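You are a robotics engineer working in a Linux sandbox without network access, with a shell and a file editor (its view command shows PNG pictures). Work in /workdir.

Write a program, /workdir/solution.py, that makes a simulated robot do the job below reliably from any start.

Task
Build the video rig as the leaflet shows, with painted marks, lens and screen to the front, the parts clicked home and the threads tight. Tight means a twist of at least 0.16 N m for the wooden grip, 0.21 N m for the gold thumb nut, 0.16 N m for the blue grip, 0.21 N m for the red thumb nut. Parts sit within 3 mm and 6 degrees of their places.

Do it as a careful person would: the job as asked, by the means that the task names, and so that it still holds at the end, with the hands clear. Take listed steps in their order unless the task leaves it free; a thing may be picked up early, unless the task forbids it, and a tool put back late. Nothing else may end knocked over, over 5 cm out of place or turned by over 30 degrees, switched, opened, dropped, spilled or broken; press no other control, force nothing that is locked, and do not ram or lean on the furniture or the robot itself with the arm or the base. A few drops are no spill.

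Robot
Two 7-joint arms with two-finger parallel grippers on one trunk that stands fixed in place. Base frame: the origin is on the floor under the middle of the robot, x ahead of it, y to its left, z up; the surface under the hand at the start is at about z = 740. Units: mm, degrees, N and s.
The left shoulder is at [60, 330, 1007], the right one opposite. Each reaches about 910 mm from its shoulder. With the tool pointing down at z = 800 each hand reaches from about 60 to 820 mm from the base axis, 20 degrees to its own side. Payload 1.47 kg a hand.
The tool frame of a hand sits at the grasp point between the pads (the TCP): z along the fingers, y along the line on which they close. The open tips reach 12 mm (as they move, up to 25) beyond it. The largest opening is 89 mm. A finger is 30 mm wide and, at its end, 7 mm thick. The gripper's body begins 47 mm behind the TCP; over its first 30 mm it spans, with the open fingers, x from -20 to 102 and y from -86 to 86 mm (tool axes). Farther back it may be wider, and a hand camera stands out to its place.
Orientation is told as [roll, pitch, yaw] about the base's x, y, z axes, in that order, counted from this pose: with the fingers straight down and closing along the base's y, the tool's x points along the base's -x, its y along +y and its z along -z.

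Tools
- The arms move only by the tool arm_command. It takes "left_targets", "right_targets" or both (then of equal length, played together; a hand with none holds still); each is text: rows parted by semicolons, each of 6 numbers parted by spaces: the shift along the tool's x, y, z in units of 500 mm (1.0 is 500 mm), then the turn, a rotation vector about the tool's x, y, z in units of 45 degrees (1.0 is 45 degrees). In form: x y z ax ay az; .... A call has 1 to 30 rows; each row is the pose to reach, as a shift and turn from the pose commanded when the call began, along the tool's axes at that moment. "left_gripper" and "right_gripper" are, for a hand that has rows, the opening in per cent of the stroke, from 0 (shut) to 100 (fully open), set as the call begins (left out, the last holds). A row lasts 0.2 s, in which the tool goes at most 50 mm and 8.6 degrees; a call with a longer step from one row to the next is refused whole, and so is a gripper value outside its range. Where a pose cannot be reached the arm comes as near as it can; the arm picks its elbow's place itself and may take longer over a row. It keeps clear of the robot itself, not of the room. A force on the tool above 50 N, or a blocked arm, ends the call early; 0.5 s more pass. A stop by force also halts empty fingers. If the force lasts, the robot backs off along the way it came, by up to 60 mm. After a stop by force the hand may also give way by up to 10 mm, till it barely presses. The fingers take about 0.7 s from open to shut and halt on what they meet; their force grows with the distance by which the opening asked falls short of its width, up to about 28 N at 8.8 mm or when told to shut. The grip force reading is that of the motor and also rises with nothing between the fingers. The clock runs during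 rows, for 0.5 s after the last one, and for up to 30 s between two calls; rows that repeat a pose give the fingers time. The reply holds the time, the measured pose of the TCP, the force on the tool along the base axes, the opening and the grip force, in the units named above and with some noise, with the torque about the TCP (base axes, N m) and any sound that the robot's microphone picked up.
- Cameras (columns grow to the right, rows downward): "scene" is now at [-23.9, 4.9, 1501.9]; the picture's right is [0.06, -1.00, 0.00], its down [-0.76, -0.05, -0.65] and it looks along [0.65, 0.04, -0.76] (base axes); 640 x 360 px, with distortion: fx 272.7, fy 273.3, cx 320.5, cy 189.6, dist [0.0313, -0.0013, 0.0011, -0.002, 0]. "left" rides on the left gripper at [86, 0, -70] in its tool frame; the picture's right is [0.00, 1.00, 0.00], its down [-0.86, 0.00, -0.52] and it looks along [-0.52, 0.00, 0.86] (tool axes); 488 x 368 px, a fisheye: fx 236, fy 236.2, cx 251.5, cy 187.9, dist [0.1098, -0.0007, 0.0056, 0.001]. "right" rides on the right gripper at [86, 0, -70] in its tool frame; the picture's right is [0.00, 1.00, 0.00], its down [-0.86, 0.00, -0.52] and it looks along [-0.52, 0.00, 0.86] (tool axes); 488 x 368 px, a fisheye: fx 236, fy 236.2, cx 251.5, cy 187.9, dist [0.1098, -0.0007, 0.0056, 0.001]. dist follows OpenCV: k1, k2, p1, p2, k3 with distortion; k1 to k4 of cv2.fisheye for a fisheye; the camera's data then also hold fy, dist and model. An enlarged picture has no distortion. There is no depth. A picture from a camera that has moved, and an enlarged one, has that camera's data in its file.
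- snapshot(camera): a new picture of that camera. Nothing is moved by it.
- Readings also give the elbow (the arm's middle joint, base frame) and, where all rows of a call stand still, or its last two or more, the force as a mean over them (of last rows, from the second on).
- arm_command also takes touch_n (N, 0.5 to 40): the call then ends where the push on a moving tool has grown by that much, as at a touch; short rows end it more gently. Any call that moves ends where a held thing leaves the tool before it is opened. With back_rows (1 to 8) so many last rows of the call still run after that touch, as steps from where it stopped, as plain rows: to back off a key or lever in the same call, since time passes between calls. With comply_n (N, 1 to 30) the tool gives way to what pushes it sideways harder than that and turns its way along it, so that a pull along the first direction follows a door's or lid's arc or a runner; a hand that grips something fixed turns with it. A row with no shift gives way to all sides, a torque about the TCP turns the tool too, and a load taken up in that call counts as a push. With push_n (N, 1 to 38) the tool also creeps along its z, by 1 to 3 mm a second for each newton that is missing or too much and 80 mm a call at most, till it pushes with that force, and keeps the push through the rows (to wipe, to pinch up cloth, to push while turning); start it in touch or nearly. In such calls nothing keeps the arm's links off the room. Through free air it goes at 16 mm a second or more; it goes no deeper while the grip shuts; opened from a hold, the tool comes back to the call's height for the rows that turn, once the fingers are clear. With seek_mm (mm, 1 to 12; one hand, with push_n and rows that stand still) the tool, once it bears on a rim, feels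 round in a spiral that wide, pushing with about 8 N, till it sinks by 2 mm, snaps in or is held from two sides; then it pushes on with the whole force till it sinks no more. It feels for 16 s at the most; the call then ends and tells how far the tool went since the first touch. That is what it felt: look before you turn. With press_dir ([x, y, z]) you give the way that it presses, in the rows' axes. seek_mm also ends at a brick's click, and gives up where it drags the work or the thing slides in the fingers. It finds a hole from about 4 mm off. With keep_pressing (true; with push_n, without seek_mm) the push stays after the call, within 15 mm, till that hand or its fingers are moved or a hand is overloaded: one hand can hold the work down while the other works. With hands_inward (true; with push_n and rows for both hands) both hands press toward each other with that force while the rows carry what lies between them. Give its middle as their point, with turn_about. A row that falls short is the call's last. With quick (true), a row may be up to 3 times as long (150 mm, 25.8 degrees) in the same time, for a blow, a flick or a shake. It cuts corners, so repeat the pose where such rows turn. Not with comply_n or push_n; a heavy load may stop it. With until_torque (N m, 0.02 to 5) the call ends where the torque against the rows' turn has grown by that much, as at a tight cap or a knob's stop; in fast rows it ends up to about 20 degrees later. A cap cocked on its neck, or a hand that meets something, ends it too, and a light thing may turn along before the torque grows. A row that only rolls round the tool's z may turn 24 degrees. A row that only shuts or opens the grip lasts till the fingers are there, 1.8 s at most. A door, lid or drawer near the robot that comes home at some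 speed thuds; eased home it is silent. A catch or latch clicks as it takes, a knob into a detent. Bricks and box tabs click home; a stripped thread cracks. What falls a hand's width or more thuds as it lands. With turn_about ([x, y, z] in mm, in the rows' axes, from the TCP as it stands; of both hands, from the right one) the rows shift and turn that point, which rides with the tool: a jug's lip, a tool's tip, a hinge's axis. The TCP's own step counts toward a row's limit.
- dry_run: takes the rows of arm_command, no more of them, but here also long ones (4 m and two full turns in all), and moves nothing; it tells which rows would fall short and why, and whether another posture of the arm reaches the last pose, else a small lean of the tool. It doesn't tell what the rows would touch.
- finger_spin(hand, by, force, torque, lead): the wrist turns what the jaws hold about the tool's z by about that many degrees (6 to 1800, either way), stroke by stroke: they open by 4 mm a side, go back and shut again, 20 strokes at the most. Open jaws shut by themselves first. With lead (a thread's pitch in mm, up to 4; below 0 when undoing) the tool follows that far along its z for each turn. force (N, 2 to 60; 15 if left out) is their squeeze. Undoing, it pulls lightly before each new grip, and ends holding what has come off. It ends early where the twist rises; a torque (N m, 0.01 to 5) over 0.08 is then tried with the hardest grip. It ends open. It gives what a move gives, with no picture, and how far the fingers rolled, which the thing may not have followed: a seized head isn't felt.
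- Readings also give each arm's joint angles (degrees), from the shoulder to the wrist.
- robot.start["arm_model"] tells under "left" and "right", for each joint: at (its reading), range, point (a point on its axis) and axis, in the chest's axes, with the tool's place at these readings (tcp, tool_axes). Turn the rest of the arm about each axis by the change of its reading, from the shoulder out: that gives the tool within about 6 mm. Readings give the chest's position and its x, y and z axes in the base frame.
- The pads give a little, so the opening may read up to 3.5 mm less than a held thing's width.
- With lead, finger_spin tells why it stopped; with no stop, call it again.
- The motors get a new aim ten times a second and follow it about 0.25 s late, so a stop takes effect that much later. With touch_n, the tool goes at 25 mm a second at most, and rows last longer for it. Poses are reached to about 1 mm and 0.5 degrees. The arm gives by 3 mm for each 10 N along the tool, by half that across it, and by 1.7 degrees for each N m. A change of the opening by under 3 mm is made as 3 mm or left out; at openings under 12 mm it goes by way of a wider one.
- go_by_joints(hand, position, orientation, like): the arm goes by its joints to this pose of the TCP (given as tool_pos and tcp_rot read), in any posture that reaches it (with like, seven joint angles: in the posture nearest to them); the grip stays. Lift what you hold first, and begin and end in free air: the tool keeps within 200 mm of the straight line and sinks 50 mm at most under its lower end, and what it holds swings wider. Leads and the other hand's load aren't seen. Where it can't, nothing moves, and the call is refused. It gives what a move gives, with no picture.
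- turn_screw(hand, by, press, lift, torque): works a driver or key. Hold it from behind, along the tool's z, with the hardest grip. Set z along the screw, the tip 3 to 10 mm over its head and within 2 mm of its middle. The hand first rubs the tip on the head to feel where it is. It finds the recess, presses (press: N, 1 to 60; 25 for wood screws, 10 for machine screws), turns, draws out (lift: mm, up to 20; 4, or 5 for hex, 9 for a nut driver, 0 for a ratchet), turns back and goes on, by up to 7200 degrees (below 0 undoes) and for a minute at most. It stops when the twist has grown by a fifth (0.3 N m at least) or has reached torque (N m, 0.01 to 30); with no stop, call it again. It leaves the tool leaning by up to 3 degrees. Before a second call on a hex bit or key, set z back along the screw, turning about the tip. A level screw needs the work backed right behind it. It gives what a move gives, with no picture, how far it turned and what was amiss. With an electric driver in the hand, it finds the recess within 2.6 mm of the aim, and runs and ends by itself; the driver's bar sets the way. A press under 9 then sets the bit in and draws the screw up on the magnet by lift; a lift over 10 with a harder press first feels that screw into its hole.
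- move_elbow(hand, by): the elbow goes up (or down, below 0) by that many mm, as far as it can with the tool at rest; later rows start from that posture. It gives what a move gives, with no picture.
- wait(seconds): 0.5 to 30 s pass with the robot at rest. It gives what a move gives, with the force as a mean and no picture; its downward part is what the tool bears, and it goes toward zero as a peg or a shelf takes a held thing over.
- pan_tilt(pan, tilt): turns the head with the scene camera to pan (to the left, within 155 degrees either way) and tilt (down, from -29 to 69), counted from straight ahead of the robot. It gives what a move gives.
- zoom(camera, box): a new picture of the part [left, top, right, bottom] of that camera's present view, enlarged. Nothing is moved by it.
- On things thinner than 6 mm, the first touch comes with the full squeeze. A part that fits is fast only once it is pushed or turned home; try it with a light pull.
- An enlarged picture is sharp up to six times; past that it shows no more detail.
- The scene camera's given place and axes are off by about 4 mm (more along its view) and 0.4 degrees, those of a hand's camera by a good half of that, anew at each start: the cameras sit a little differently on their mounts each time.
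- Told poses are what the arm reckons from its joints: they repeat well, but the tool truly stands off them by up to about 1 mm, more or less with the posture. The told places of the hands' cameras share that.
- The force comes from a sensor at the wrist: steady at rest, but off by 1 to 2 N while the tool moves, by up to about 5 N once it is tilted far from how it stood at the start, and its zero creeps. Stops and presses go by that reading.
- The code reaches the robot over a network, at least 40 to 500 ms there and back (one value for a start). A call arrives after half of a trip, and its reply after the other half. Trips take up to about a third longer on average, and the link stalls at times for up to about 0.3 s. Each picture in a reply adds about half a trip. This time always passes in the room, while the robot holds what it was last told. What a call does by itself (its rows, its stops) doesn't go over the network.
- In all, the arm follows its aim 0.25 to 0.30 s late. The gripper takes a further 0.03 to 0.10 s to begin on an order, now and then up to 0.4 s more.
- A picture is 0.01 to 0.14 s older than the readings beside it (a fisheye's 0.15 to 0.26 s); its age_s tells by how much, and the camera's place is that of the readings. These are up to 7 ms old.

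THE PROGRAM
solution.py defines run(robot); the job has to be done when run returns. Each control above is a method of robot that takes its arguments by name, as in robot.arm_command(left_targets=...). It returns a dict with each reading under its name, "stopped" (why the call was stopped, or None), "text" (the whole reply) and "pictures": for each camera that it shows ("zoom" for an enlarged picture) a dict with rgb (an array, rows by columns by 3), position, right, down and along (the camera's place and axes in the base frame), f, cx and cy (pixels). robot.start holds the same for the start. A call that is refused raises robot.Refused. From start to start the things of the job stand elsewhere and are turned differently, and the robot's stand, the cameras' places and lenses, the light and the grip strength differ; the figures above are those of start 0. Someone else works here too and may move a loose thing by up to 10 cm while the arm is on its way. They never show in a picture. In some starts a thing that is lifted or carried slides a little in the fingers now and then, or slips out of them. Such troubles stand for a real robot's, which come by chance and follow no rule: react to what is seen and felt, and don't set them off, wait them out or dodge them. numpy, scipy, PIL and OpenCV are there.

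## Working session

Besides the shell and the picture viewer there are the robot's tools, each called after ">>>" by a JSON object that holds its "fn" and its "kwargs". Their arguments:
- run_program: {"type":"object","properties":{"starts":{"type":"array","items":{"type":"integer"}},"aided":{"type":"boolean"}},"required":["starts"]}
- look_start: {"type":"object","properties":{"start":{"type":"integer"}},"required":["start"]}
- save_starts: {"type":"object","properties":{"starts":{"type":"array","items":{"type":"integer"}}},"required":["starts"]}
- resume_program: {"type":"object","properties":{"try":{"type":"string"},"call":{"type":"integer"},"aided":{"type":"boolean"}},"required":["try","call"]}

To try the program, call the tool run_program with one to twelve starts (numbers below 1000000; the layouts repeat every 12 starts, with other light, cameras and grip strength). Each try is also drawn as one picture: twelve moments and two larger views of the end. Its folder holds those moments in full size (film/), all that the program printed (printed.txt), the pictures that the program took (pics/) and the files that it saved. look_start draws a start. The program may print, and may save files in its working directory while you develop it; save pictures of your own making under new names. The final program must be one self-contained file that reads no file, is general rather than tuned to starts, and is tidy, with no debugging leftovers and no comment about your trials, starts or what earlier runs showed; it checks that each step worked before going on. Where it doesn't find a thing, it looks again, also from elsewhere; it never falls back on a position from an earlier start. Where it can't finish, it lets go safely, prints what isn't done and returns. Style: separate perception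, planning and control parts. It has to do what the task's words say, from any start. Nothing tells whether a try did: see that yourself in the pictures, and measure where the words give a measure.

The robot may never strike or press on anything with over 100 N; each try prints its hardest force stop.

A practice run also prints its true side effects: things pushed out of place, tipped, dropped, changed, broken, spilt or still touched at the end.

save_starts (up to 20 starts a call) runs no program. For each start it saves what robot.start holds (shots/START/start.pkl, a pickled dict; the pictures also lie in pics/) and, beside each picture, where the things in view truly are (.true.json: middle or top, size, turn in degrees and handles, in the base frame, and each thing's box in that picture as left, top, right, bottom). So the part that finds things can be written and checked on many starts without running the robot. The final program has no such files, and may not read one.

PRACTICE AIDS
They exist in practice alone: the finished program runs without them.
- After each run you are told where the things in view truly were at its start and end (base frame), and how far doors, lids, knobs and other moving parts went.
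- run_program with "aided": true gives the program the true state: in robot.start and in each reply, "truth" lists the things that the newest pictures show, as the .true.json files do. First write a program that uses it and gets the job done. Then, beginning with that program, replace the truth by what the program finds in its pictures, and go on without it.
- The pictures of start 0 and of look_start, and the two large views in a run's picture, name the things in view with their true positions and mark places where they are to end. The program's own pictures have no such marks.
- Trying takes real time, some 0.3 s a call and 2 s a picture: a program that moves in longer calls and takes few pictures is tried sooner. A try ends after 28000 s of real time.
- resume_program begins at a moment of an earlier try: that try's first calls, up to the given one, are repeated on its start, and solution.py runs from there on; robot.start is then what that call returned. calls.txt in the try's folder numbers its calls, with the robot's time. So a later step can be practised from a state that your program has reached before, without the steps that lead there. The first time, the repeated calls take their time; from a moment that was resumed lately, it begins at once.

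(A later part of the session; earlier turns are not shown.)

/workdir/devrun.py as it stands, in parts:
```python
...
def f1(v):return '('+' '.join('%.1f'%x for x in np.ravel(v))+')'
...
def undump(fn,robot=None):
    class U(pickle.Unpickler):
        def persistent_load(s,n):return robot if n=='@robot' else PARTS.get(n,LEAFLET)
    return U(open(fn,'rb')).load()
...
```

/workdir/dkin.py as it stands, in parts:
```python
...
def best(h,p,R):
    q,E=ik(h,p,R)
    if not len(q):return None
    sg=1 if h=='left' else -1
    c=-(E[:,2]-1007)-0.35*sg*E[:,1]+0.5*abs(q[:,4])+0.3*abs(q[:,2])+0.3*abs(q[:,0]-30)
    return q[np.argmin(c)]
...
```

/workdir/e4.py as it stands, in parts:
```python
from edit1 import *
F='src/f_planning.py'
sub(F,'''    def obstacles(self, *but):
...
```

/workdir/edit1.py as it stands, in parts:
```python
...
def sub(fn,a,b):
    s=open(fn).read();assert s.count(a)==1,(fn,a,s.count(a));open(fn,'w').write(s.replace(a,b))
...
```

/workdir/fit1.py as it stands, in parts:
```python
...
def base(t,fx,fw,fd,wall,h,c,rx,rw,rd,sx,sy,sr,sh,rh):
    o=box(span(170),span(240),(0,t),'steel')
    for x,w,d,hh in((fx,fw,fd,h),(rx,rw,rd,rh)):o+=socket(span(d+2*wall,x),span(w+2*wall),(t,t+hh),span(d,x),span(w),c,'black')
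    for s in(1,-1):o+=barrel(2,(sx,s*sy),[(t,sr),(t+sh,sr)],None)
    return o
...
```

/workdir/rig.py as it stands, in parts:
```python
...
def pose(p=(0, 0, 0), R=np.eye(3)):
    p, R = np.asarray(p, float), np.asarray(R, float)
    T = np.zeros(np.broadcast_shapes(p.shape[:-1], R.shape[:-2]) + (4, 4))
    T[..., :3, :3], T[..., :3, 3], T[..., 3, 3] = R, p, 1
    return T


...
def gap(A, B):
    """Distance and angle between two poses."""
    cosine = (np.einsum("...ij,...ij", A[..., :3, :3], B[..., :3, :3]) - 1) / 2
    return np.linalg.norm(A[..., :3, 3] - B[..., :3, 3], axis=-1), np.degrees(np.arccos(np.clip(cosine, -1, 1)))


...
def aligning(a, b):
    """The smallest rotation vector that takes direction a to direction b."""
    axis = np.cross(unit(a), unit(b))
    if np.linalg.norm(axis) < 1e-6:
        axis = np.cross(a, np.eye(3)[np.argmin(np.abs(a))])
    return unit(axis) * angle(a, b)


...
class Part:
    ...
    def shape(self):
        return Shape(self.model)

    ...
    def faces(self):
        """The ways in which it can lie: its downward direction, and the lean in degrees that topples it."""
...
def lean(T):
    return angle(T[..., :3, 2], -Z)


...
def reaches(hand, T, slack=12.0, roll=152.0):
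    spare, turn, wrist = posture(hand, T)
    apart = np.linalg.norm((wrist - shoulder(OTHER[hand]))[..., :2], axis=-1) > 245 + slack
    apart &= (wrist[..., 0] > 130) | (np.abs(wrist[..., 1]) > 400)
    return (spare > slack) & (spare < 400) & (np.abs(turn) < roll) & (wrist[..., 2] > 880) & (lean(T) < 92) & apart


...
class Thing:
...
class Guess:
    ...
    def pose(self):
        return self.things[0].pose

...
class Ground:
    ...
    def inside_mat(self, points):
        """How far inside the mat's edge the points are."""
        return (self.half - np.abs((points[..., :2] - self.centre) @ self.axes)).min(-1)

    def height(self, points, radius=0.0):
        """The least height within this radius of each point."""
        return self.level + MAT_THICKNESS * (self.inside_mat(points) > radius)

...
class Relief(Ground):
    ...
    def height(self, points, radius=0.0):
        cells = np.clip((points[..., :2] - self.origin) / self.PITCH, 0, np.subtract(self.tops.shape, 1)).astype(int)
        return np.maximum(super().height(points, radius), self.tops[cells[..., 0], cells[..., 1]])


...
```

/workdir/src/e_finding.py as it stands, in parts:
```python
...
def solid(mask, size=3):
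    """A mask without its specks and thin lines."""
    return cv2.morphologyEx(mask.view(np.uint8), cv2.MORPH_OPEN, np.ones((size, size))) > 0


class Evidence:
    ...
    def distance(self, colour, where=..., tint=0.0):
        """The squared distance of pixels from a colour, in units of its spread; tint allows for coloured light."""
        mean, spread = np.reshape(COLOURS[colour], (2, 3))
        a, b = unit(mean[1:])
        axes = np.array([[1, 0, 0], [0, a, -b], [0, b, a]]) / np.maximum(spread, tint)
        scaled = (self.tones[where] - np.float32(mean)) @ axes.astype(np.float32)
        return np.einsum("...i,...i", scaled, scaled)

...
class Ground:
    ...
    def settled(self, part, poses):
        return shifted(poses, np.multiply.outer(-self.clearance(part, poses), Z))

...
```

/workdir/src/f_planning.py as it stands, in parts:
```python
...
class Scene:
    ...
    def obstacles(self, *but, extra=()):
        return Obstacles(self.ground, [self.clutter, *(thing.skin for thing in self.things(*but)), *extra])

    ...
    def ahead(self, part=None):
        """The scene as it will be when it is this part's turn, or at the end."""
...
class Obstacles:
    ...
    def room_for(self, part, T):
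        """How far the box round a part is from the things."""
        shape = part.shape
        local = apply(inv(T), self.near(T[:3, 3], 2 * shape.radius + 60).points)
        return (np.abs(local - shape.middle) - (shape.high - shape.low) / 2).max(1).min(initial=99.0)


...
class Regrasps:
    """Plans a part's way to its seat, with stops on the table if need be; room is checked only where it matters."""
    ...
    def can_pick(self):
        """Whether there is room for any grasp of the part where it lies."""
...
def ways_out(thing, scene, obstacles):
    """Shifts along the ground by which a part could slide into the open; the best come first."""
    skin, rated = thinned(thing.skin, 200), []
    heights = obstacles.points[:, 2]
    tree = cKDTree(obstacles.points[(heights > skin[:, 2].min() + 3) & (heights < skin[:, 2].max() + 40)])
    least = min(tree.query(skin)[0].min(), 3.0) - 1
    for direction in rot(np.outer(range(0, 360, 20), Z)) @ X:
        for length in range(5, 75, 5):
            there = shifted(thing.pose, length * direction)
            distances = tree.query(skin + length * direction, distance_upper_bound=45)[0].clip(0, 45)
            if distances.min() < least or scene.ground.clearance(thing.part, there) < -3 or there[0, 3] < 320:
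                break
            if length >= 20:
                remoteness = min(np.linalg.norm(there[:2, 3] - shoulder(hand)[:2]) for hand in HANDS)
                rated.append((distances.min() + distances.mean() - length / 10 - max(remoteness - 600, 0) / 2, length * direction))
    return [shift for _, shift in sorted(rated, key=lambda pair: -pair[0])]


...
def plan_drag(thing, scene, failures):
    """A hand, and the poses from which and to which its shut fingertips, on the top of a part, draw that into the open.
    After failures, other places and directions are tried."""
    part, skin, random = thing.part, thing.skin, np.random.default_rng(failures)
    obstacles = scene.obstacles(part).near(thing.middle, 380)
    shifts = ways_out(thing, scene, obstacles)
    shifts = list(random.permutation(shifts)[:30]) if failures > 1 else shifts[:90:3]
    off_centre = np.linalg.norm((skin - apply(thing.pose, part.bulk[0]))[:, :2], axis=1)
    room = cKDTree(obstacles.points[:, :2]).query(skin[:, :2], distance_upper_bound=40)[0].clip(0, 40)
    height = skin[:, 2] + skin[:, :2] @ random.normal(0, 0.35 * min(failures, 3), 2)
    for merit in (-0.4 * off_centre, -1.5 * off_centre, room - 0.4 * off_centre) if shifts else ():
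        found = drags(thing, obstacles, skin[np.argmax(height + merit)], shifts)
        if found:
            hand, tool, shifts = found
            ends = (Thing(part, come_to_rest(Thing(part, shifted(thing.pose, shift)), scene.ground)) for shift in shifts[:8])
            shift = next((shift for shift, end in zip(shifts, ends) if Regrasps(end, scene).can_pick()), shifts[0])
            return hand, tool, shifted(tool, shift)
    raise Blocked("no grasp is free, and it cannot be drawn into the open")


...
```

```bash
cd /workdir && cat src/h_job.py
```

```text
# ======================================================================================================
# The job
# ======================================================================================================

TABLE_LEVEL = 740.0
WHOLE_TABLE = (240, 1020), (-780, 780)
BUILD_X = 592.0             # the base plate is drawn this near, so that both arms reach the top of the rig
LENIENCE = 0.33             # for a second try, when a part's colours have not been recognised
TORQUE_MARGIN = 1.5         # threads are tightened this much beyond what they need


class RigMoved(Trouble):
    """The pictures do not show the rig where it was."""


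class Survey:
    """Looks the table over with all three cameras."""

    def __init__(self, arms, eyes):
        self.arms, self.eyes = arms, eyes

    def overview(self, region):
        """Views of a region from the head and from above; the hands begin and end parked."""
        pictures = self.eyes.tiles("scene", region, (TABLE_LEVEL, TABLE_LEVEL + 110), 3, 2)
        for hand in HANDS:
            middle = np.mean(region[1]) + SIDE[hand] * np.ptp(region[1]) / 4
            for x, tilt in ((520, 10), (640, 30)):
                R = rot(-tilt * Y) @ rot(180 * Z) @ DOWN
                self.arms.go_by_joints(hand, pose((x, middle, 1180) - R @ HAND_CAMERA[:3, 3], R))
                pictures += [self.eyes.picture(hand, np.array([left, 30]), np.array([left + 186, 216])) for left in (70, 247)]
            self.arms.go_by_joints(hand, parked(hand))
        return pictures

    def plate_views(self, plate, ground):
        """Close pictures of the base plate from many sides, by both hands."""
        target, pictures = apply(plate.pose, 12 * Z), []
        for hand in HANDS:
            tools = viewpoints(hand, target, 300, Obstacles(ground, [plate.skin]))
            for tool in sorted(varied(tools[(tools[:, 2, 3] > 935) & (tools[:, 0, 3] < 700)], 4), key=lambda T: posture(hand, T)[1]):
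                above = shifted(tool, (-30, 0, 70))
                self.arms.go_by_joints(hand, above)
                self.arms.follow(hand, np.array([*line(above, tool), tool]))
                pictures.append(self.eyes.close_up(hand, target, 135))
                self.arms.move(hand, above)
            self.arms.go_by_joints(hand, parked(hand))
        return pictures

    def first_look(self):
        """Finds the ground, the base plate and the parts, and on the way how the cameras sit."""
        for hand in HANDS:
            self.arms.go_by_joints(hand, parked(hand))
        self.eyes.face_table()
        pictures = self.overview(((330, 900), (-560, 600)))
        self.eyes.learn_casts(pictures)
        ground = find_ground([Evidence(picture) for picture in pictures], TABLE_LEVEL)
        views = [Evidence(picture, ground) for picture in pictures]
        sighting = find_upright(PLATE, views, ground, [], ((450, 800), (-300, 300)))
        if sighting is None:
            raise Trouble("the base plate is not in view")
        close = [self.eyes.close_up("scene", sighting.thing.middle, 110)] + self.plate_views(sighting.thing, ground)
        pairs = [(picture, plate_in(picture, ground, sighting.thing)) for picture in close]
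        pairs = [pair for pair in pairs if pair[1] is not None]
        if len(pairs) < 5:
            raise Trouble("the base plate is not seen well enough")
        where, self.eyes.mounts = calibrate(pairs, TABLE_LEVEL)
        for picture in pictures:
            picture.pose = picture.told @ self.eyes.mounts[picture.camera]
        plate = Thing(PLATE, where)
        ground = find_ground([Evidence(picture) for picture in pictures], where[2, 3] - MAT_THICKNESS)
        scene = Scene(ground, {PLATE: plate}, {}, [], np.zeros((0, 3)), pose((min(BUILD_X, where[0, 3]), *where[1:3, 3])))
        views = [Evidence(picture, ground, [plate]) for picture in pictures]
        leaflet = find_upright(LEAFLET, views, ground, [plate], ((700, 1000), (-300, 300)))
        if leaflet:
            scene.fixtures.append(leaflet.thing)
            for view in views:
                view.claim(leaflet.thing)
        sides = ground.mat(110)[:, 1]
        found = find_all(KIT, views, ground, scene.things(), ((320, 920), (sides.min(), sides.max())))
        scene.loose = {thing.part: thing for thing in found}
        scene.clutter = find_clutter(views, ground, scene.things(), ((260, 1000), (-800, 800)))
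        return scene


class Builder:
    """Puts the parts in, one after the other, checking each step."""

    def __init__(self, arms, eyes, scene):
        self.arms, self.eyes, self.scene = arms, eyes, scene
        self.hands = Hands(arms, scene)
        self.home = scene.rig[PLATE].pose
        self.marks = {}             # how sure it is, for each part, which way its mark faces
        self.fast = set()           # the parts that have clicked home or been screwed tight
        self.pull_out = set()       # the parts that sit badly and have to be put in anew
        self.not_at_seat = set()    # the lost parts that have been looked for at their seats
        self.shunned = []           # grasps that failed, as hand and tool pose
        self.vain_drags = 0         # how often in a row a part has stayed where it was when it was to be drawn away
        self.random = np.random.default_rng(0)

    # ---- Looking

    def pictures(self, hand, place, radius):
        return [self.eyes.close_up(camera, place, radius) for camera in (hand, "scene")]

    def views(self, pictures, part, lenience=0.0):
        """The evidence of these pictures about a part."""
        views = [Evidence(picture, self.scene.ground, self.scene.things(part, PLATE), lenience) for picture in pictures]
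        for view in views:
            view.count_as_ground(self.scene.rig[PLATE])
        return views

    def note(self, thing, views):
        """Takes down where a loose part lies and which way it faces."""
        scene, part = self.scene, thing.part
        thing.pose = levelled(thing)
        if part in scene.loose:
            poses = thing.pose @ part.twins
            turns = gap(poses[:, None] @ part.spins, scene.loose[part].pose)[1].min(1)
            thing.pose = poses[turns.argmin()]
            if turns.min() > 40:
                self.marks.pop(part, None)
        T, certainty = facing(thing, views, scene.things(part))
        if certainty >= self.marks.get(part, MARK_UNKNOWN):
            thing.pose, self.marks[part] = T, certainty
        scene.loose[part] = thing
        scene.lost.pop(part, None)
        return thing

    def make_sure(self, thing, pictures):
        """Checks a loose part's pose with fresh pictures and takes it down; None if it is not there."""
        scene, part = self.scene, thing.part
        for lenience in (0.0, LENIENCE):
            fresh, earlier = self.views(pictures, part, lenience), self.views(thing.pictures, part, lenience)
            seen = recheck(thing, fresh, earlier, scene.floor(thing.skin[:, 2].min() + 6), scene.things(part))
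            if seen:
                return self.note(seen, [view for view in fresh + earlier if view.picture in seen.pictures])
        return None

    def look_again(self, hand, part):
        """Looks at a loose part from where the hand is; it may have been moved."""
        thing = self.scene.loose[part]
        return self.make_sure(thing, self.pictures(hand, thing.middle, part.shape.radius + 28)) or self.search(part)

    def look_round(self, place, radius, count):
        """Pictures of a place from the head and from several sides."""
        hand = min(HANDS, key=lambda h: np.linalg.norm(place - shoulder(h)) - 60 * (not self.hands.is_parked(h)))
        pictures, tools = [], viewpoints(hand, place, 130 + 1.3 * radius, self.scene.obstacles())
        for tool in varied(tools, count, self.random.uniform(0, 20, len(tools))):
            with suppress(Trouble):
                self.hands.travel(hand, tool, STROKE)
                pictures.append(self.eyes.close_up(hand, place, radius))
        self.hands.park(hand)
        return pictures + [self.eyes.close_up("scene", place, radius)]

    def search(self, part):
        """Finds a part that is not where it was: first at its seat, then round its last place, then on the whole table."""
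        scene = self.scene
        if part in scene.loose:
            scene.lost[part] = scene.loose.pop(part)
        lost = scene.lost.get(part)
        if lost and part not in self.not_at_seat and PARTS[part.parent] in scene.rig and misfit(lost, scene.seat(part))[0] < 12:
            self.not_at_seat.add(part)
            views = self.views(self.look_round(lost.middle, part.shape.radius + 40, 2), part)
            guess = fit_at_seat(lost, scene.seat(part), views, scene.things(), 1.4)
            if guess:
                return self.note(guess.things[0], views)
        self.marks.pop(part, None)
        refuted = []
        for lenience, sweeps in zip((0.0, LENIENCE), itertools.tee(self.sweeps(part))):
            for pictures, region in sweeps:
                found = self.find_among(pictures, part, region, lenience, refuted)
                if found:
                    return found
        self.not_at_seat.discard(part)
        raise Trouble("it is nowhere to be seen")

    def sweeps(self, part):
        """Pictures, and the region that they show: round the last place of a lost part, then of the whole table."""
        scene = self.scene
        if part in scene.lost:
            place = np.r_[scene.lost[part].middle[:2], scene.ground.level + 20]
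            yield self.look_round(place, 130 + part.shape.radius / 2, 3), around(place, 150)
        for hand in HANDS:
            self.hands.park(hand)
        yield Survey(self.arms, self.eyes).overview(WHOLE_TABLE), WHOLE_TABLE

    def find_among(self, pictures, part, region, lenience, refuted):
        """Looks for a part in these pictures, on the ground and on the rig, and makes sure of it from nearby.
        What turns out to be something else is added to the refuted things."""
        scene = self.scene
        mistakable = list(scene.loose.values()) if lenience else []
        for _ in range(2):
            views, count = self.views(pictures, part, lenience), len(refuted)
            for view in views:
                view.keep_to_table(scene.ground)
                for thing in refuted:
                    view.claim(thing)
            sightings = [find(part, views, scene.floor(level), scene.things(), region) for level in (0, np.inf)]
            for sighting in sorted(filter(None, sightings), key=lambda s: -s.merit):
                thing = sighting.thing
                if all(np.linalg.norm(thing.middle - other.middle) > 13 for other in refuted + mistakable):
                    thing.pictures = tuple(view.picture for view in showing(thing, views))
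                    seen = self.make_sure(thing, self.look_round(thing.middle, part.shape.radius + 28, 2))
                    if seen:
                        return seen
                refuted.append(thing)
            if len(refuted) == count:
                break
        return None

    def make_out_mark(self, part):
        """Looks at a part from the sides where its mark may be; tells whether it is then known which way it faces."""
        scene, thing = self.scene, self.scene.loose[part]
        if len(part.twins) == 1:
            return True
        for T in (thing.pose @ np.array(part.twins)[:, None] @ part.spins).reshape(-1, 4, 4):
            if self.marks.get(part) != MARK_SEEN and gap(pose(thing.middle), pose(scene.loose[part].middle))[0] < 10:
                view = plan_view(apply(T, part.mark_place), T[:3, :3] @ part.mark_normal, scene, part)
                if view:
                    self.hands.travel(*view, STROKE)
                    self.look_again(view[0], part)
        return self.marks.get(part, MARK_UNKNOWN) > MARK_UNKNOWN

    def look_in_hand(self, place, radius, *cameras):
        """Sees how the held part lies in the hand; returns the guess of it and the views."""
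        grip, scene = self.hands.grip, self.scene
        tool = self.arms.tool(grip.hand)
        views = [Evidence(self.eyes.close_up(camera, place, radius)) for camera in (grip.hand, "scene", *cameras)]
        guess = fit_in_hand(self.hands.held(), tool, views, scene.things())
        if guess.support > 0.4:
            grip.load.pose = inv(tool) @ guess.pose
        return guess, views

    def find_rig(self, pictures, others=()):
        """Brings the rig's place up to date."""
        scene = self.scene
        if not fit_rig(scene, pictures, [*scene.loose.values(), *others]):
            raise RigMoved("the rig is not where it was")

    def search_rig(self):
        """Looks for the rig with the head and from several sides."""
        scene, plate = self.scene, self.scene.rig[PLATE]
        for hand in HANDS:
            self.hands.park(hand)
        pictures = self.eyes.tiles("scene", around(plate.middle, 260), (plate.middle[2], plate.middle[2] + 200), 2, 1)
        views = [Evidence(picture, scene.ground, scene.fixtures) for picture in pictures]
        sighting = find_upright(whole_rig(scene), views, scene.ground, [], around(plate.middle, 120))
        if sighting and sighting.quality > 0.5:
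            scene.move_rig(sighting.thing.pose)
        fit_rig(scene, self.look_round(plate.middle + 40 * Z, 170, 2), scene.loose.values())

    # ---- Moving loose parts

    def pick_up(self, part, aside=False):
        """Takes a part as its next transfer demands, after a fresh look; returns that transfer."""
        scene, hands = self.scene, self.hands
        if part not in scene.loose:
            self.search(part)
        for _ in range(5):
            transfer = plan_transfer(scene.loose[part], scene, self.shunned, aside)
            hand, grasp = transfer.hand, transfer.grasp
            try:
                hands.travel(hand, backed(transfer.source @ grasp.pose, STANDOFF), grasp.width + transfer.spread)
                stand = self.arms.tool(hand)
                sources = self.look_again(hand, part).pose @ part.spins
                source = sources[gap(sources, transfer.source)[1].argmin()]
                tool = source @ grasp.pose
                if (np.less(gap(tool, transfer.source @ grasp.pose), (9, 10)).all() and gap(stand, self.arms.tool(hand))[0] < 1
                        and np.isfinite(table_cost(scene.obstacles(part), hand, tool, grasp, transfer.spread - 2))):
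                    self.not_at_seat.discard(part)
                    hands.take(hand, Thing(part, source), grasp)
                    return transfer
            except Slipped:
                raise
            except Trouble:
                self.shunned.append((hand, transfer.source @ grasp.pose))
                raise
        raise Trouble("it does not lie as it seemed to")

    def put_down(self, target=None):
        """Puts the held part down in this pose, or else wherever that is easiest."""
        hands, scene, grip = self.hands, self.scene, self.hands.grip
< truncated lines 284-358 >
...side=True)
        except Blocked:
            return self.make_room(part, depth)
        self.put_down(transfer.target)
        return True

    def make_room(self, part, depth=0):
        """Moves away a neighbour that keeps the fingers from a part, or else draws the part into the open."""
        scene, thing = self.scene, self.scene.loose[part]
        for other in neighbours(thing, scene) if depth < 2 else ():
            with suppress(Blocked):
                self.move_aside(other.part, depth + 1)
                return False
        if depth > 0:
            raise Blocked("no grasp is free")
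        try:
            way = plan_drag(thing, scene, self.vain_drags)
        except Blocked:
            scene.pare_clutter(thing)
            self.search(part)
            raise
        self.drag(part, *way)
        return False

    def drag(self, part, hand, tool, end):
        """Slides a part along the ground under the fingertips, and sees where it has got to."""
        scene, before = self.scene, self.scene.loose[part]
        self.hands.travel(hand, backed(tool, 40), 0)
        self.hands.drag(hand, tool, end)
        scene.loose[part] = Thing(part, end @ inv(tool) @ before.pose)
        moved = np.linalg.norm(self.look_again(hand, part).middle - before.middle) > 8
        self.vain_drags = 0 if moved else self.vain_drags + 1

    def clear_away(self, bar_too, *but):
        """Moves the parts that lie where the rig will need the room."""
        def cleared(part):
            thing = self.scene.loose.get(part) or self.search(part)
            return not in_the_way(thing.skin, self.scene, bar_too).any() or self.move_aside(part)

        for part in list(self.scene.loose):
            if part not in {*but, *self.fast}:
                self.persist(part, partial(cleared, part), 8)

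    # ---- Moving the base plate

    def draw_plate_near(self):
        """Takes the base plate by its front frame and slides it to the site."""
        arms, hands, scene = self.arms, self.hands, self.scene
        plate, width = scene.rig[PLATE], 60.4
        if np.less(gap(plate.pose, scene.site), (10, 3)).all():
            return True
        hand = "left" if plate.pose[1, 3] > 0 else "right"
        grasp = upright_tool((FRONT_X, 0, 12 + fingertip(width + 10)), 90 * SIDE[hand])
        hands.travel(hand, backed(plate.pose @ grasp, STANDOFF), width + 10)
        self.find_rig(self.pictures(hand, plate.middle, 130))
        arms.move(hand, backed(plate.pose @ grasp, 7), 20)
        arms.move(hand, backed(plate.pose @ grasp, -4), 1.2, touch_n=3)
        arms.move(hand, backed(arms.tool(hand), fingertip(width) - fingertip(width + 10) + 1.6))
        arms.stay(hand, 1, width - 10)
        if abs(arms.opening(hand) - width) < 4:
            held = inv(arms.tool(hand)) @ plate.pose
            arms.move(hand, scene.site @ inv(held), 6, touch_n=25)
            scene.move_rig(arms.tool(hand) @ held)
        arms.stay(hand, 1, width + 10)
        hands.withdraw(hand, STANDOFF)
        self.find_rig(self.pictures(hand, plate.middle, 130))
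        return np.less(gap(plate.pose, scene.site), (10, 3)).all()

    def push_plate_back(self):
        """Slides the rig back to where the base plate lay; tells whether it is there."""
        hands, plate = self.hands, self.scene.rig[PLATE]
        if np.less(gap(plate.pose, self.home), (2.5, 1.2)).all():
            return True
        for hand in HANDS:
            hands.park(hand)
        for hand in HANDS:
            hands.go(hand, shifted(plate.pose @ pushing_pose(hand), -16 * plate.pose[:3, 0]), 0)
        for goal in (self.home @ pose(-6 * X), self.home):
            self.find_rig([self.eyes.close_up(camera, plate.middle, 150) for camera in ("scene",) + HANDS])
            hands.push_plate(goal)
        for hand in HANDS:
            hands.withdraw(hand, STANDOFF)
        self.find_rig([self.eyes.close_up(camera, plate.middle, 150) for camera in ("scene",) + HANDS])
        return np.less(gap(plate.pose, self.home), (25, 10)).all()

    # ---- Building

    def aim(self):
        """From above its seat: lines the held part up by eye; returns the seat."""
        hands, scene, grip = self.hands, self.scene, self.hands.grip
        part = grip.load.part
        parent, hover = PARTS[part.parent], pose((part.entry + HOVER) * Z)
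        for attempt in range(4):
            mouth = apply(scene.seat(part), (part.entry + 0.35 * part.shape.high[2]) * Z)
            guess, views = self.look_in_hand(mouth, part.shape.radius + 32)
            pictures = [view.picture for view in views]
            T, certainty = facing(guess.things[0], views, scene.things())
            if part.turns == 1 and certainty >= self.marks.get(part, MARK_UNKNOWN) - 1 and certainty and gap(T, guess.pose)[1] > 90:
                self.marks.pop(part, None)
                raise Trouble("its mark does not face the front")
            other = better_lookalike(guess.things[0], self.arms.tool(grip.hand), views, scene.things()) if attempt == 0 else None
            if other:
                grip.load.pose = inv(self.arms.tool(grip.hand)) @ other.pose
                raise Trouble("it is the wrong way round in the hand")
            if guess.support < 0.4 or part.joint == "thread" and not on_tool_axis(grip):
                raise Trouble("it is not in the hand as it should be")
            self.find_rig(pictures, guess.things)
            seats = fit_pair(guess, scene.rig[parent], pictures, scene.things(parent)) @ part.spins
            seat = seats[gap(seats, guess.pose)[1].argmin()]
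            grip.load.pose = inv(self.arms.tool(grip.hand)) @ guess.pose
            off, turn = gap(guess.pose, seat @ hover)
            if off < 2.5 and turn < 2:
                return seat
            tool = seat @ hover @ inv(grip.load.pose)
            if turn > 25 or not reaches(grip.hand, tool, 2, 160) or scene.obstacles().room(grip.hand, tool, grip.grasp.width) < 1:
                break
            self.arms.follow(grip.hand, np.array([*line(self.arms.tool(grip.hand), tool, 10), tool]))
            hands.check_grip()
        raise Trouble("it cannot be lined up in this grasp")

    def put_in(self, target):
        """Puts the held part into its seat and lets go; tells whether it is built in."""
        hands, scene, grip = self.hands, self.scene, self.hands.grip
        part, hand, clicks = grip.load.part, grip.hand, self.arms.clicks
        above = shifted(target, np.outer(part.entry + HOVER + np.array([10, 17, 24]), Z)) @ inv(grip.load.pose)
        hands.travel(hand, above[np.sum(reaches(hand, above[1:], 4))])
        for offsets in SEARCHES:
            seat = self.aim()
            rise = letting_go(scene.obstacles(), hand, seat @ inv(grip.load.pose), grip.grasp.width, part, -0.3)[1]
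            if rise is None:
                raise Trouble("the fingers have no room at the seat")
            if hands.insert(seat, rise, offsets):
                break
        else:
            raise Trouble("it does not go in")
        if part.joint == "thread":
            fast = hands.screw_on(TORQUE_MARGIN * part.tight)
        else:
            fast = self.arms.clicks > clicks
            hands.let_go()
        if fast:
            self.fast.add(part)
        hands.withdraw(hand)
        return self.secure(part, hand)

    def look_at_seat(self, hand, part):
        """Sees how a part sits that was left at its seat; returns that seat."""
        scene, thing = self.scene, self.scene.loose[part]
        place, radius = apply(scene.seat(part), (part.entry + part.shape.high[2]) / 2 * Z), part.shape.radius + 30
        pictures = self.pictures(hand, place, radius) if hand else self.look_round(place, radius, 2)
        self.find_rig(pictures)
        guess = fit_at_seat(thing, scene.seat(part), self.views(pictures, part), scene.things(part))
        if guess is None and hand:
            return self.look_at_seat(None, part)
        if guess is None:
            self.fast.discard(part)
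            scene.lost[part] = scene.loose.pop(part)
            raise Trouble("it is not in its seat")
        parent = PARTS[part.parent]
        seat = fit_pair(guess, scene.rig[parent], pictures, scene.things(part, parent))
        scene.loose[part] = guess.things[0]
        return seat

    def sits_well(self, part, seat):
        return np.less(misfit(self.scene.loose[part], seat), (4.5, 3, 5.5) if part in self.fast else (2.5, 2.2, 4.5)).all()

    def secure(self, part, hand=None):
        """Checks a part that is in its seat, and drives it home if need be; tells whether it is built in."""
        scene, felt_home, put_there = self.scene, False, hand is not None
        for attempt in range(3):
            seat = self.look_at_seat(hand, part)
            if hand and not self.sits_well(part, seat) and (part in self.fast or not in_mouth(scene.loose[part], seat)):
                seat = self.look_at_seat(None, part)
            well, inside = self.sits_well(part, seat), in_mouth(scene.loose[part], seat)
            if (well or inside and felt_home) and (part in self.fast or part.joint == "slide" and (put_there or felt_home)):
                scene.rig[part] = Thing(part, scene.seat(part))
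                del scene.loose[part]
                return True
            if attempt == 2 or not inside:
                break
            if part.joint == "thread":
                hand = self.tighten(part)
            else:
                hand, height = self.press(part, seat, hand)
                felt_home = abs(height) < 2
                if height < -4.5:
                    scene.lost[part] = scene.loose.pop(part)
                    raise Trouble("it is not in its seat")
        self.fast.discard(part)
        self.pull_out.add(part)
        return False

    def press(self, part, seat, hand):
        """Presses a part home with shut fingertips; returns the hand that did it, and how far above its seat it felt the part."""
        scene, thing, clicks = self.scene, self.scene.loose[part], self.arms.clicks
        hand, tool = plan_press(Thing(part, seat), scene.obstacles(part), [hand, OTHER[hand]] if hand else list(HANDS))
        self.hands.travel(hand, shifted(tool, (max(misfit(thing, seat)[1], 0) + 9) * Z), 0)
        height = self.hands.press_home(hand, tool, (7, 15, 23, 30, 36) if part.joint == "click" else (7,))
        if self.arms.clicks > clicks:
            self.fast.add(part)
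        return hand, height

    def tighten(self, part):
        """Takes a part that stands on its thread and screws it tight; returns the hand that did it."""
        transfer = Regrasps(self.scene.loose[part], self.scene).search(0)
        if transfer is None:
            raise Trouble("no grasp is free")
        hand, grasp = transfer.hand, transfer.grasp
        self.hands.travel(hand, backed(transfer.source @ grasp.pose, STANDOFF), grasp.width + transfer.spread)
        self.hands.grasp(hand, Thing(part, transfer.source), grasp)
        if self.hands.screw_on(TORQUE_MARGIN * part.tight):
            self.fast.add(part)
        self.hands.withdraw(hand)
        return hand

    def advance(self, part):
        """Takes a part one transfer further; tells whether it is built in."""
        scene = self.scene
        if part not in scene.loose:
            self.search(part)
        seated = in_mouth(scene.loose[part], scene.seat(part))
        if seated and part not in self.pull_out:
            return self.secure(part)
        self.pull_out.discard(part)
        way = self.vain_drags < 3 and plan_slide(scene.loose[part], scene)
        if way:
            return self.drag(part, *way)
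        try:
            transfer = self.pick_up(part, aside=not self.make_out_mark(part))
        except Blocked:
            return self.make_room(part)
        except Caught:
            if seated and part.joint == "click":
                self.fast.add(part)
            raise
        try:
            if transfer.onward:
                self.hand_over(transfer.onward)
                transfer = transfer.onward
            return self.put_in(transfer.target) if transfer.final else self.put_down(transfer.target)
        except Trouble as trouble:
            if not isinstance(trouble, Slipped):
                self.shunned.append((transfer.hand, transfer.target @ transfer.grasp.pose))
            raise

    def build_in(self, part):
        if part is BAR:
            self.clear_away(True, part)
        self.shunned, self.vain_drags = [], 0
        self.persist(part, partial(self.advance, part), 40)

    def audit(self):
        """Looks the rig over from three sides; parts that are no longer in it are taken for lost."""
        scene = self.scene
        pictures = self.look_round(apply(scene.rig[PLATE].pose, (20, 0, 110)), 210, 2)
        self.find_rig(pictures)
        views = [Evidence(picture) for picture in pictures]
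        for part in KIT[::-1]:
            alike, area = colour_areas(scene.rig[part], views, scene.things(part))
            if alike < 0.25 * area - 20 and all(PARTS[other.parent] is not part for other in KIT if other in scene.rig):
                scene.lost[part] = scene.rig.pop(part)
                self.fast.discard(part)

    def build(self):
        """Builds in, in the leaflet's order, whatever is not in the rig."""
        self.clear_away(False)
        self.persist(PLATE, self.draw_plate_near, 4)
        for _ in range(2):
            for part in KIT:
                if part not in self.scene.rig:
                    self.build_in(part)
            with suppress(*SETBACKS):
                self.audit()
            if len(self.scene.rig) > len(KIT):
                break

    def finish(self):
        """Empties the hands, slides the rig back and takes the hands away; tells whether the rig is back."""
        with suppress(Trouble):
            self.recover(None)
            if self.hands.grip:
                self.hands.let_go()
        try:
            self.persist(PLATE, self.push_plate_back, 3)
            return True
        except Trouble:
            return False
        finally:
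            for hand in HANDS:
                with suppress(Trouble):
                    self.hands.park(hand)


def survey(arms, eyes):
    for _ in range(2):
        with suppress(*SETBACKS):
            return Survey(arms, eyes).first_look()
    return None


def run(robot):
    arms = Arms(robot)
    eyes = Eyes(arms)
    scene = survey(arms, eyes)
    if scene is None:
        print("Nothing is built: the base plate was not found.")
        return
    builder = Builder(arms, eyes, scene)
    try:
        builder.build()
    except Trouble as trouble:
        print(f"Gave up: {trouble}.")
    if not builder.finish():
        print("Not done: the base plate is not back in its place.")
    missing = [part.name for part in KIT if part not in scene.rig]
    print(f"Not done: {', '.join(missing)}." if missing else "The rig is built.")
```

```bash
cd /workdir && cat > e9.py <<'EOF'
from edit1 import *
sub('src/f_planning.py','''                rated.append((distances.min() + distances.mean() - length / 10 - max(remoteness - 600, 0) / 2, length * direction))
''','''                off_edge = min(np.abs(scene.ground.inside_mat(skin + length * direction)).min(), 20)
                merit = distances.min() + distances.mean() + 0.7 * off_edge - length / 10 - max(remoteness - 600, 0) / 2
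                rated.append((merit, length * direction))
''')
sub('src/f_planning.py','''            shift = next((shift for shift, end in zip(shifts, ends) if Regrasps(end, scene).can_pick()), shifts[0])
''','''            shift = next((shift for shift, end in zip(shifts, ends)
                          if np.ptp(scene.ground.height(end.skin)) < 1 and Regrasps(end, scene).can_pick()), shifts[0])
''')
EOF
python3 e9.py && python3 build.py && awk 'length>135{print FILENAME": "FNR": "length}' src/*.py; sed -n 283,360p src/h_job.py; ls runs/033*/ck_* | head -50
```

```text
3462 lines
src/e_finding.py: 62: 136
src/e_tracking.py: 15: 136
src/f_planning.py: 339: 136
        hands, scene, grip = self.hands, self.scene, self.hands.grip
        for _ in range(3):
            if target is None or not fits_there(grip, target, scene):
                target = easiest_rest(grip, hands.held(), scene)
            above = shifted(target, LIFT * Z)
            hands.travel(grip.hand, above @ inv(grip.load.pose))
            self.look_in_hand(hands.held().middle, grip.load.part.shape.radius + 15)
            if np.less(gap(hands.held().pose, above), (9, 8)).all() and fits_there(grip, target, scene):
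                break
        hands.set_down(target)

    def hand_over(self, transfer):
        """Passes the held part to the other hand, which is to make this transfer."""
        hands, giver, grasp = self.hands, self.hands.grip, transfer.grasp
        radius = giver.load.part.shape.radius + 25
        hands.travel(giver.hand, transfer.source @ inv(giver.load.pose))
        self.look_in_hand(hands.held().middle, radius)
        hands.reach(transfer.hand, backed(hands.held().pose @ grasp.pose, STANDOFF), grasp.width + transfer.spread)
        guess, _ = self.look_in_hand(hands.held().middle, radius, transfer.hand)
        if guess.support < 0.4 or hands_apart(np.eye(4), giver.grasp.width, giver.load.pose @ grasp.pose, grasp.width) < 0:
            raise Trouble("the other hand cannot take it as it lies")
        hands.take_over(transfer.hand, grasp)

    def persist(self, part, step, tries):
        """Repeats a step with a part till it tells that it is done, clearing up after each setback."""
        dead_ends = 0
        for _ in range(tries):
            calls = self.arms.calls
            try:
                if self.hands.grip:
                    self.get_rid()
                if step():
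                    return
            except SETBACKS as trouble:
                print(f"Setback with the {part.name}: {trouble}.")
                self.recover(trouble)
                dead_ends += 2 * isinstance(trouble, Blocked) or self.arms.calls == calls
                if dead_ends > 9:
                    break
        raise Trouble(f"no headway with the {part.name}")

    def recover(self, trouble):
        """Gets the hands free and empty, and finds what has gone astray."""
        hands, scene = self.hands, self.scene
        for _ in range(3):
            with suppress(*SETBACKS):
                if hands.grip:
                    idle = OTHER[hands.grip.hand]
                    if not hands.is_parked(idle):
                        hands.withdraw(idle, STANDOFF)
                    self.get_rid()
                for hand in HANDS:
                    if scene.obstacles().room(hand, self.arms.tool(hand), self.arms.opening(hand)) < 12:
                        hands.withdraw(hand)
                break
        with suppress(*SETBACKS):
            if isinstance(trouble, RigMoved):
                self.search_rig()
            for part in list(scene.lost) if isinstance(trouble, Slipped) else ():
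                self.vain_drags = 0
                self.search(part)

    def get_rid(self):
        """Puts down what is held; if it is caught in the rig, it is left there."""
        hands, part = self.hands, self.hands.grip.load.part
        parent = self.scene.rig.get(PARTS[part.parent])
        beside, height, _ = misfit(hands.held(), self.scene.seat(part)) if parent else (np.inf, 0, 0)
        if hands.lift(max(part.entry + 20 - height, 10) if beside < 15 else 15):
            self.put_down()
        else:
            hands.let_go()

    def move_aside(self, part, depth=0):
        """Puts a part down somewhere free; tells whether that is done, or only room was made for it."""
        try:
            transfer = self.pick_up(part, aside=True)
        except Blocked:
            return self.make_room(part, depth)
runs/033_start41/ck_00.pkl
runs/033_start41/ck_03.pkl
runs/033_start41/ck_05.pkl
runs/033_start41/ck_06.pkl
runs/033_start41/ck_09.pkl
runs/033_start41/ck_11.pkl
runs/033_start41/ck_14.pkl
runs/033_start41/ck_16.pkl
runs/033_start41/ck_17.pkl
runs/033_start41/ck_20.pkl
runs/033_start41/ck_s.pkl
runs/033_start42/ck_00.pkl
runs/033_start42/ck_03.pkl
runs/033_start42/ck_05.pkl
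runs/033_start42/ck_06.pkl
runs/033_start42/ck_09.pkl
runs/033_start42/ck_11.pkl
runs/033_start42/ck_14.pkl
runs/033_start42/ck_16.pkl
runs/033_start42/ck_17.pkl
runs/033_start42/ck_20.pkl
runs/033_start42/ck_s.pkl
runs/033_start43/ck_00.pkl
runs/033_start43/ck_03.pkl
runs/033_start43/ck_05.pkl
runs/033_start43/ck_06.pkl
runs/033_start43/ck_09.pkl
runs/033_start43/ck_11.pkl
runs/033_start43/ck_14.pkl
runs/033_start43/ck_16.pkl
runs/033_start43/ck_17.pkl
runs/033_start43/ck_20.pkl
runs/033_start43/ck_s.pkl
runs/033_start46/ck_00.pkl
runs/033_start46/ck_03.pkl
runs/033_start46/ck_05.pkl
runs/033_start46/ck_06.pkl
runs/033_start46/ck_09.pkl
runs/033_start46/ck_11.pkl
runs/033_start46/ck_14.pkl
runs/033_start46/ck_16.pkl
runs/033_start46/ck_17.pkl
runs/033_start46/ck_20.pkl
runs/033_start46/ck_s.pkl
```

```bash
cd /workdir && cat > p10.py <<'EOF'
from dbg import *
b,_=undump('runs/033_start41/ck_03.pkl');base=b.scene
rng=np.random.default_rng(1)
for i in (14,8,6,18,12):
    part=KIT[i]
    for down,top in part.faces[:2]:
        sc=base.ahead(part);t0=time.time()
        for _ in range(200):
            R=rot(rng.uniform(0,360)*Z)@rot(aligning(down,-Z));T=sc.ground.settled(part,pose(np.array([rng.uniform(490,510),rng.uniform(-300,300),0])-R@part.shape.middle,R))
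            if sc.obstacles(part).room_for(part,T)>5:break
        th=Thing(part,T);sc.loose[part]=th
        try:
            h,a,e=plan_drag(th,sc,0)
            d=e[:3,3]-a[:3,3]
            print(part.name,h,f1(th.middle),f1(d),'edge',np.abs(sc.ground.inside_mat(th.skin+d)).min().round(1),'%.1fs'%(time.time()-t0))
        except Blocked as ex:print(part.name,ex)
EOF
python3 p10.py; sed -n 62p src/e_finding.py; sed -n 15p src/e_tracking.py; sed -n 339p src/f_planning.py
```

```text
mic mount left (509.0 -213.5 764.1) (-65.0 0.0 0.0) edge 22.9 2.2s
mic mount left (499.7 288.4 762.0) (-40.0 0.0 0.0) edge 20.5 0.4s
lens hood left (495.2 203.9 770.1) (-53.6 45.0 0.0) edge 12.2 1.5s
lens hood left (491.6 213.1 770.2) (-53.6 45.0 0.0) edge 18.2 0.4s
purple filter left (494.9 -145.9 752.4) (-53.6 45.0 0.0) edge 9.3 1.2s
purple filter left (494.1 -129.7 781.7) (-46.0 38.6 0.0) edge 18.0 0.4s
teal battery left (501.9 250.6 757.1) (-47.0 17.1 0.0) edge 20.9 1.2s
teal battery right (500.0 -253.7 769.6) (-50.0 0.0 0.0) edge 22.3 0.6s
gold thumb nut left (505.7 -123.0 757.3) (-50.0 0.0 0.0) edge 26.6 1.0s
gold thumb nut left (498.0 -122.9 757.2) (-40.0 0.0 0.0) edge 24.3 0.6s
            sides = solid(self.distance("shaded stand") < np.minimum(limit, np.minimum(self.distance("gold"), self.distance("yellow"))))
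        if latest and latest.quality > max(0.5, best.quality - 0.22) and np.less(gap(latest.thing.pose, best.thing.pose), (4, 5)).all():
    return np.where(reaches(hand, tools), (lean(tools) / easy_lean) ** 2.5 + 4 / np.maximum(slack, 4) + 0.4 * (roll / 150) ** 4, np.inf)
```

```bash
cd /workdir && cat > e9.py <<'EOF'
from edit1 import *
sub('src/e_finding.py','''            sides = solid(self.distance("shaded stand") < np.minimum(limit, np.minimum(self.distance("gold"), self.distance("yellow"))))
''','''            rival = np.minimum(self.distance("gold"), self.distance("yellow"))
            sides = solid(self.distance("shaded stand") < np.minimum(limit, rival))
''')
sub('src/e_tracking.py','''        if latest and latest.quality > max(0.5, best.quality - 0.22) and np.less(gap(latest.thing.pose, best.thing.pose), (4, 5)).all():
''','''        if (latest and latest.quality > max(0.5, best.quality - 0.22)
                and np.less(gap(latest.thing.pose, best.thing.pose), (4, 5)).all()):
''')
sub('src/f_planning.py','''    return np.where(reaches(hand, tools), (lean(tools) / easy_lean) ** 2.5 + 4 / np.maximum(slack, 4) + 0.4 * (roll / 150) ** 4, np.inf)
''','''    cost = (lean(tools) / easy_lean) ** 2.5 + 4 / np.maximum(slack, 4) + 0.4 * (roll / 150) ** 4
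    return np.where(reaches(hand, tools), cost, np.inf)
''')
EOF
python3 e9.py && sed -n 52,68p src/e_finding.py && sed -n 8,20p src/e_tracking.py && sed -n 334,343p src/f_planning.py && echo "keep=1" > dev.cfg && python3 build.py s && python3 -c "import solution" && python3 -m pyflakes solution.py 2>&1 | head; cp solution.py cand_036.py
```

```text
        self.picture, self.lenience = picture, lenience
        self.tones = tones(cv2.GaussianBlur(picture.rgb.astype(np.float32), (0, 0), 0.7), colour_cast(picture)).astype(np.float16)
        self.maps = {None: np.zeros(picture.free.shape, np.int8)}
        mat, wood = self.distance("mat"), self.distance("wood")
        self.wooden, self.stands = wood < 12, np.zeros_like(picture.free)
        if ground is not None:
            on_mat = picture.outline([ground.mat(-2)])
            mat[~picture.outline([ground.mat(2)])], wood[on_mat] = 99, 99
            limit = on_mat * np.minimum(np.minimum(self.distance("brown"), mat), 8)
            self.stands = solid(self.distance("stand") < limit)
            rival = np.minimum(self.distance("gold"), self.distance("yellow"))
            sides = solid(self.distance("shaded stand") < np.minimum(limit, rival))
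            picture.free = picture.free & (cv2.dilate((self.stands | sides).view(np.uint8), np.ones((5, 5))) == 0)
        self.open = picture.free.copy()
        self.open[[0, -1]] = self.open[:, [0, -1]] = False
        self.novelty = np.minimum(np.minimum(mat, wood), 25).astype(np.float16)     # how unlike the ground
        for thing in known:


def recheck(thing, fresh, earlier, ground, others):
    """A loose thing as fresh views show it at about the same place, or None; earlier views help unless it has moved."""
    for views in [fresh + earlier] * bool(earlier) + [fresh]:
        best = reconsider(thing, views, ground, others, 1.12)
        latest = best if views is fresh else best and sighting_at(thing.part, best.thing.pose, fresh, ground, others, 0.4)
        if (latest and latest.quality > max(0.5, best.quality - 0.22)
                and np.less(gap(latest.thing.pose, best.thing.pose), (4, 5)).all()):
            return Thing(thing.part, latest.thing.pose, tuple(view.picture for view in showing(latest.thing, views))[:7])
    return None


    return np.where(grasps.skim, -2.0, 1.2)


def posture_costs(hand, tools, easy_lean=45.0):
    slack, roll, _ = posture(hand, tools)
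    cost = (lean(tools) / easy_lean) ** 2.5 + 4 / np.maximum(slack, 4) + 0.4 * (roll / 150) ** 4
    return np.where(reaches(hand, tools), cost, np.inf)


def hold_costs(part, T, grasps, floor, rise=LIFT, easy_lean=45.0):
3465 lines
python3.13: No module named pyflakes
```

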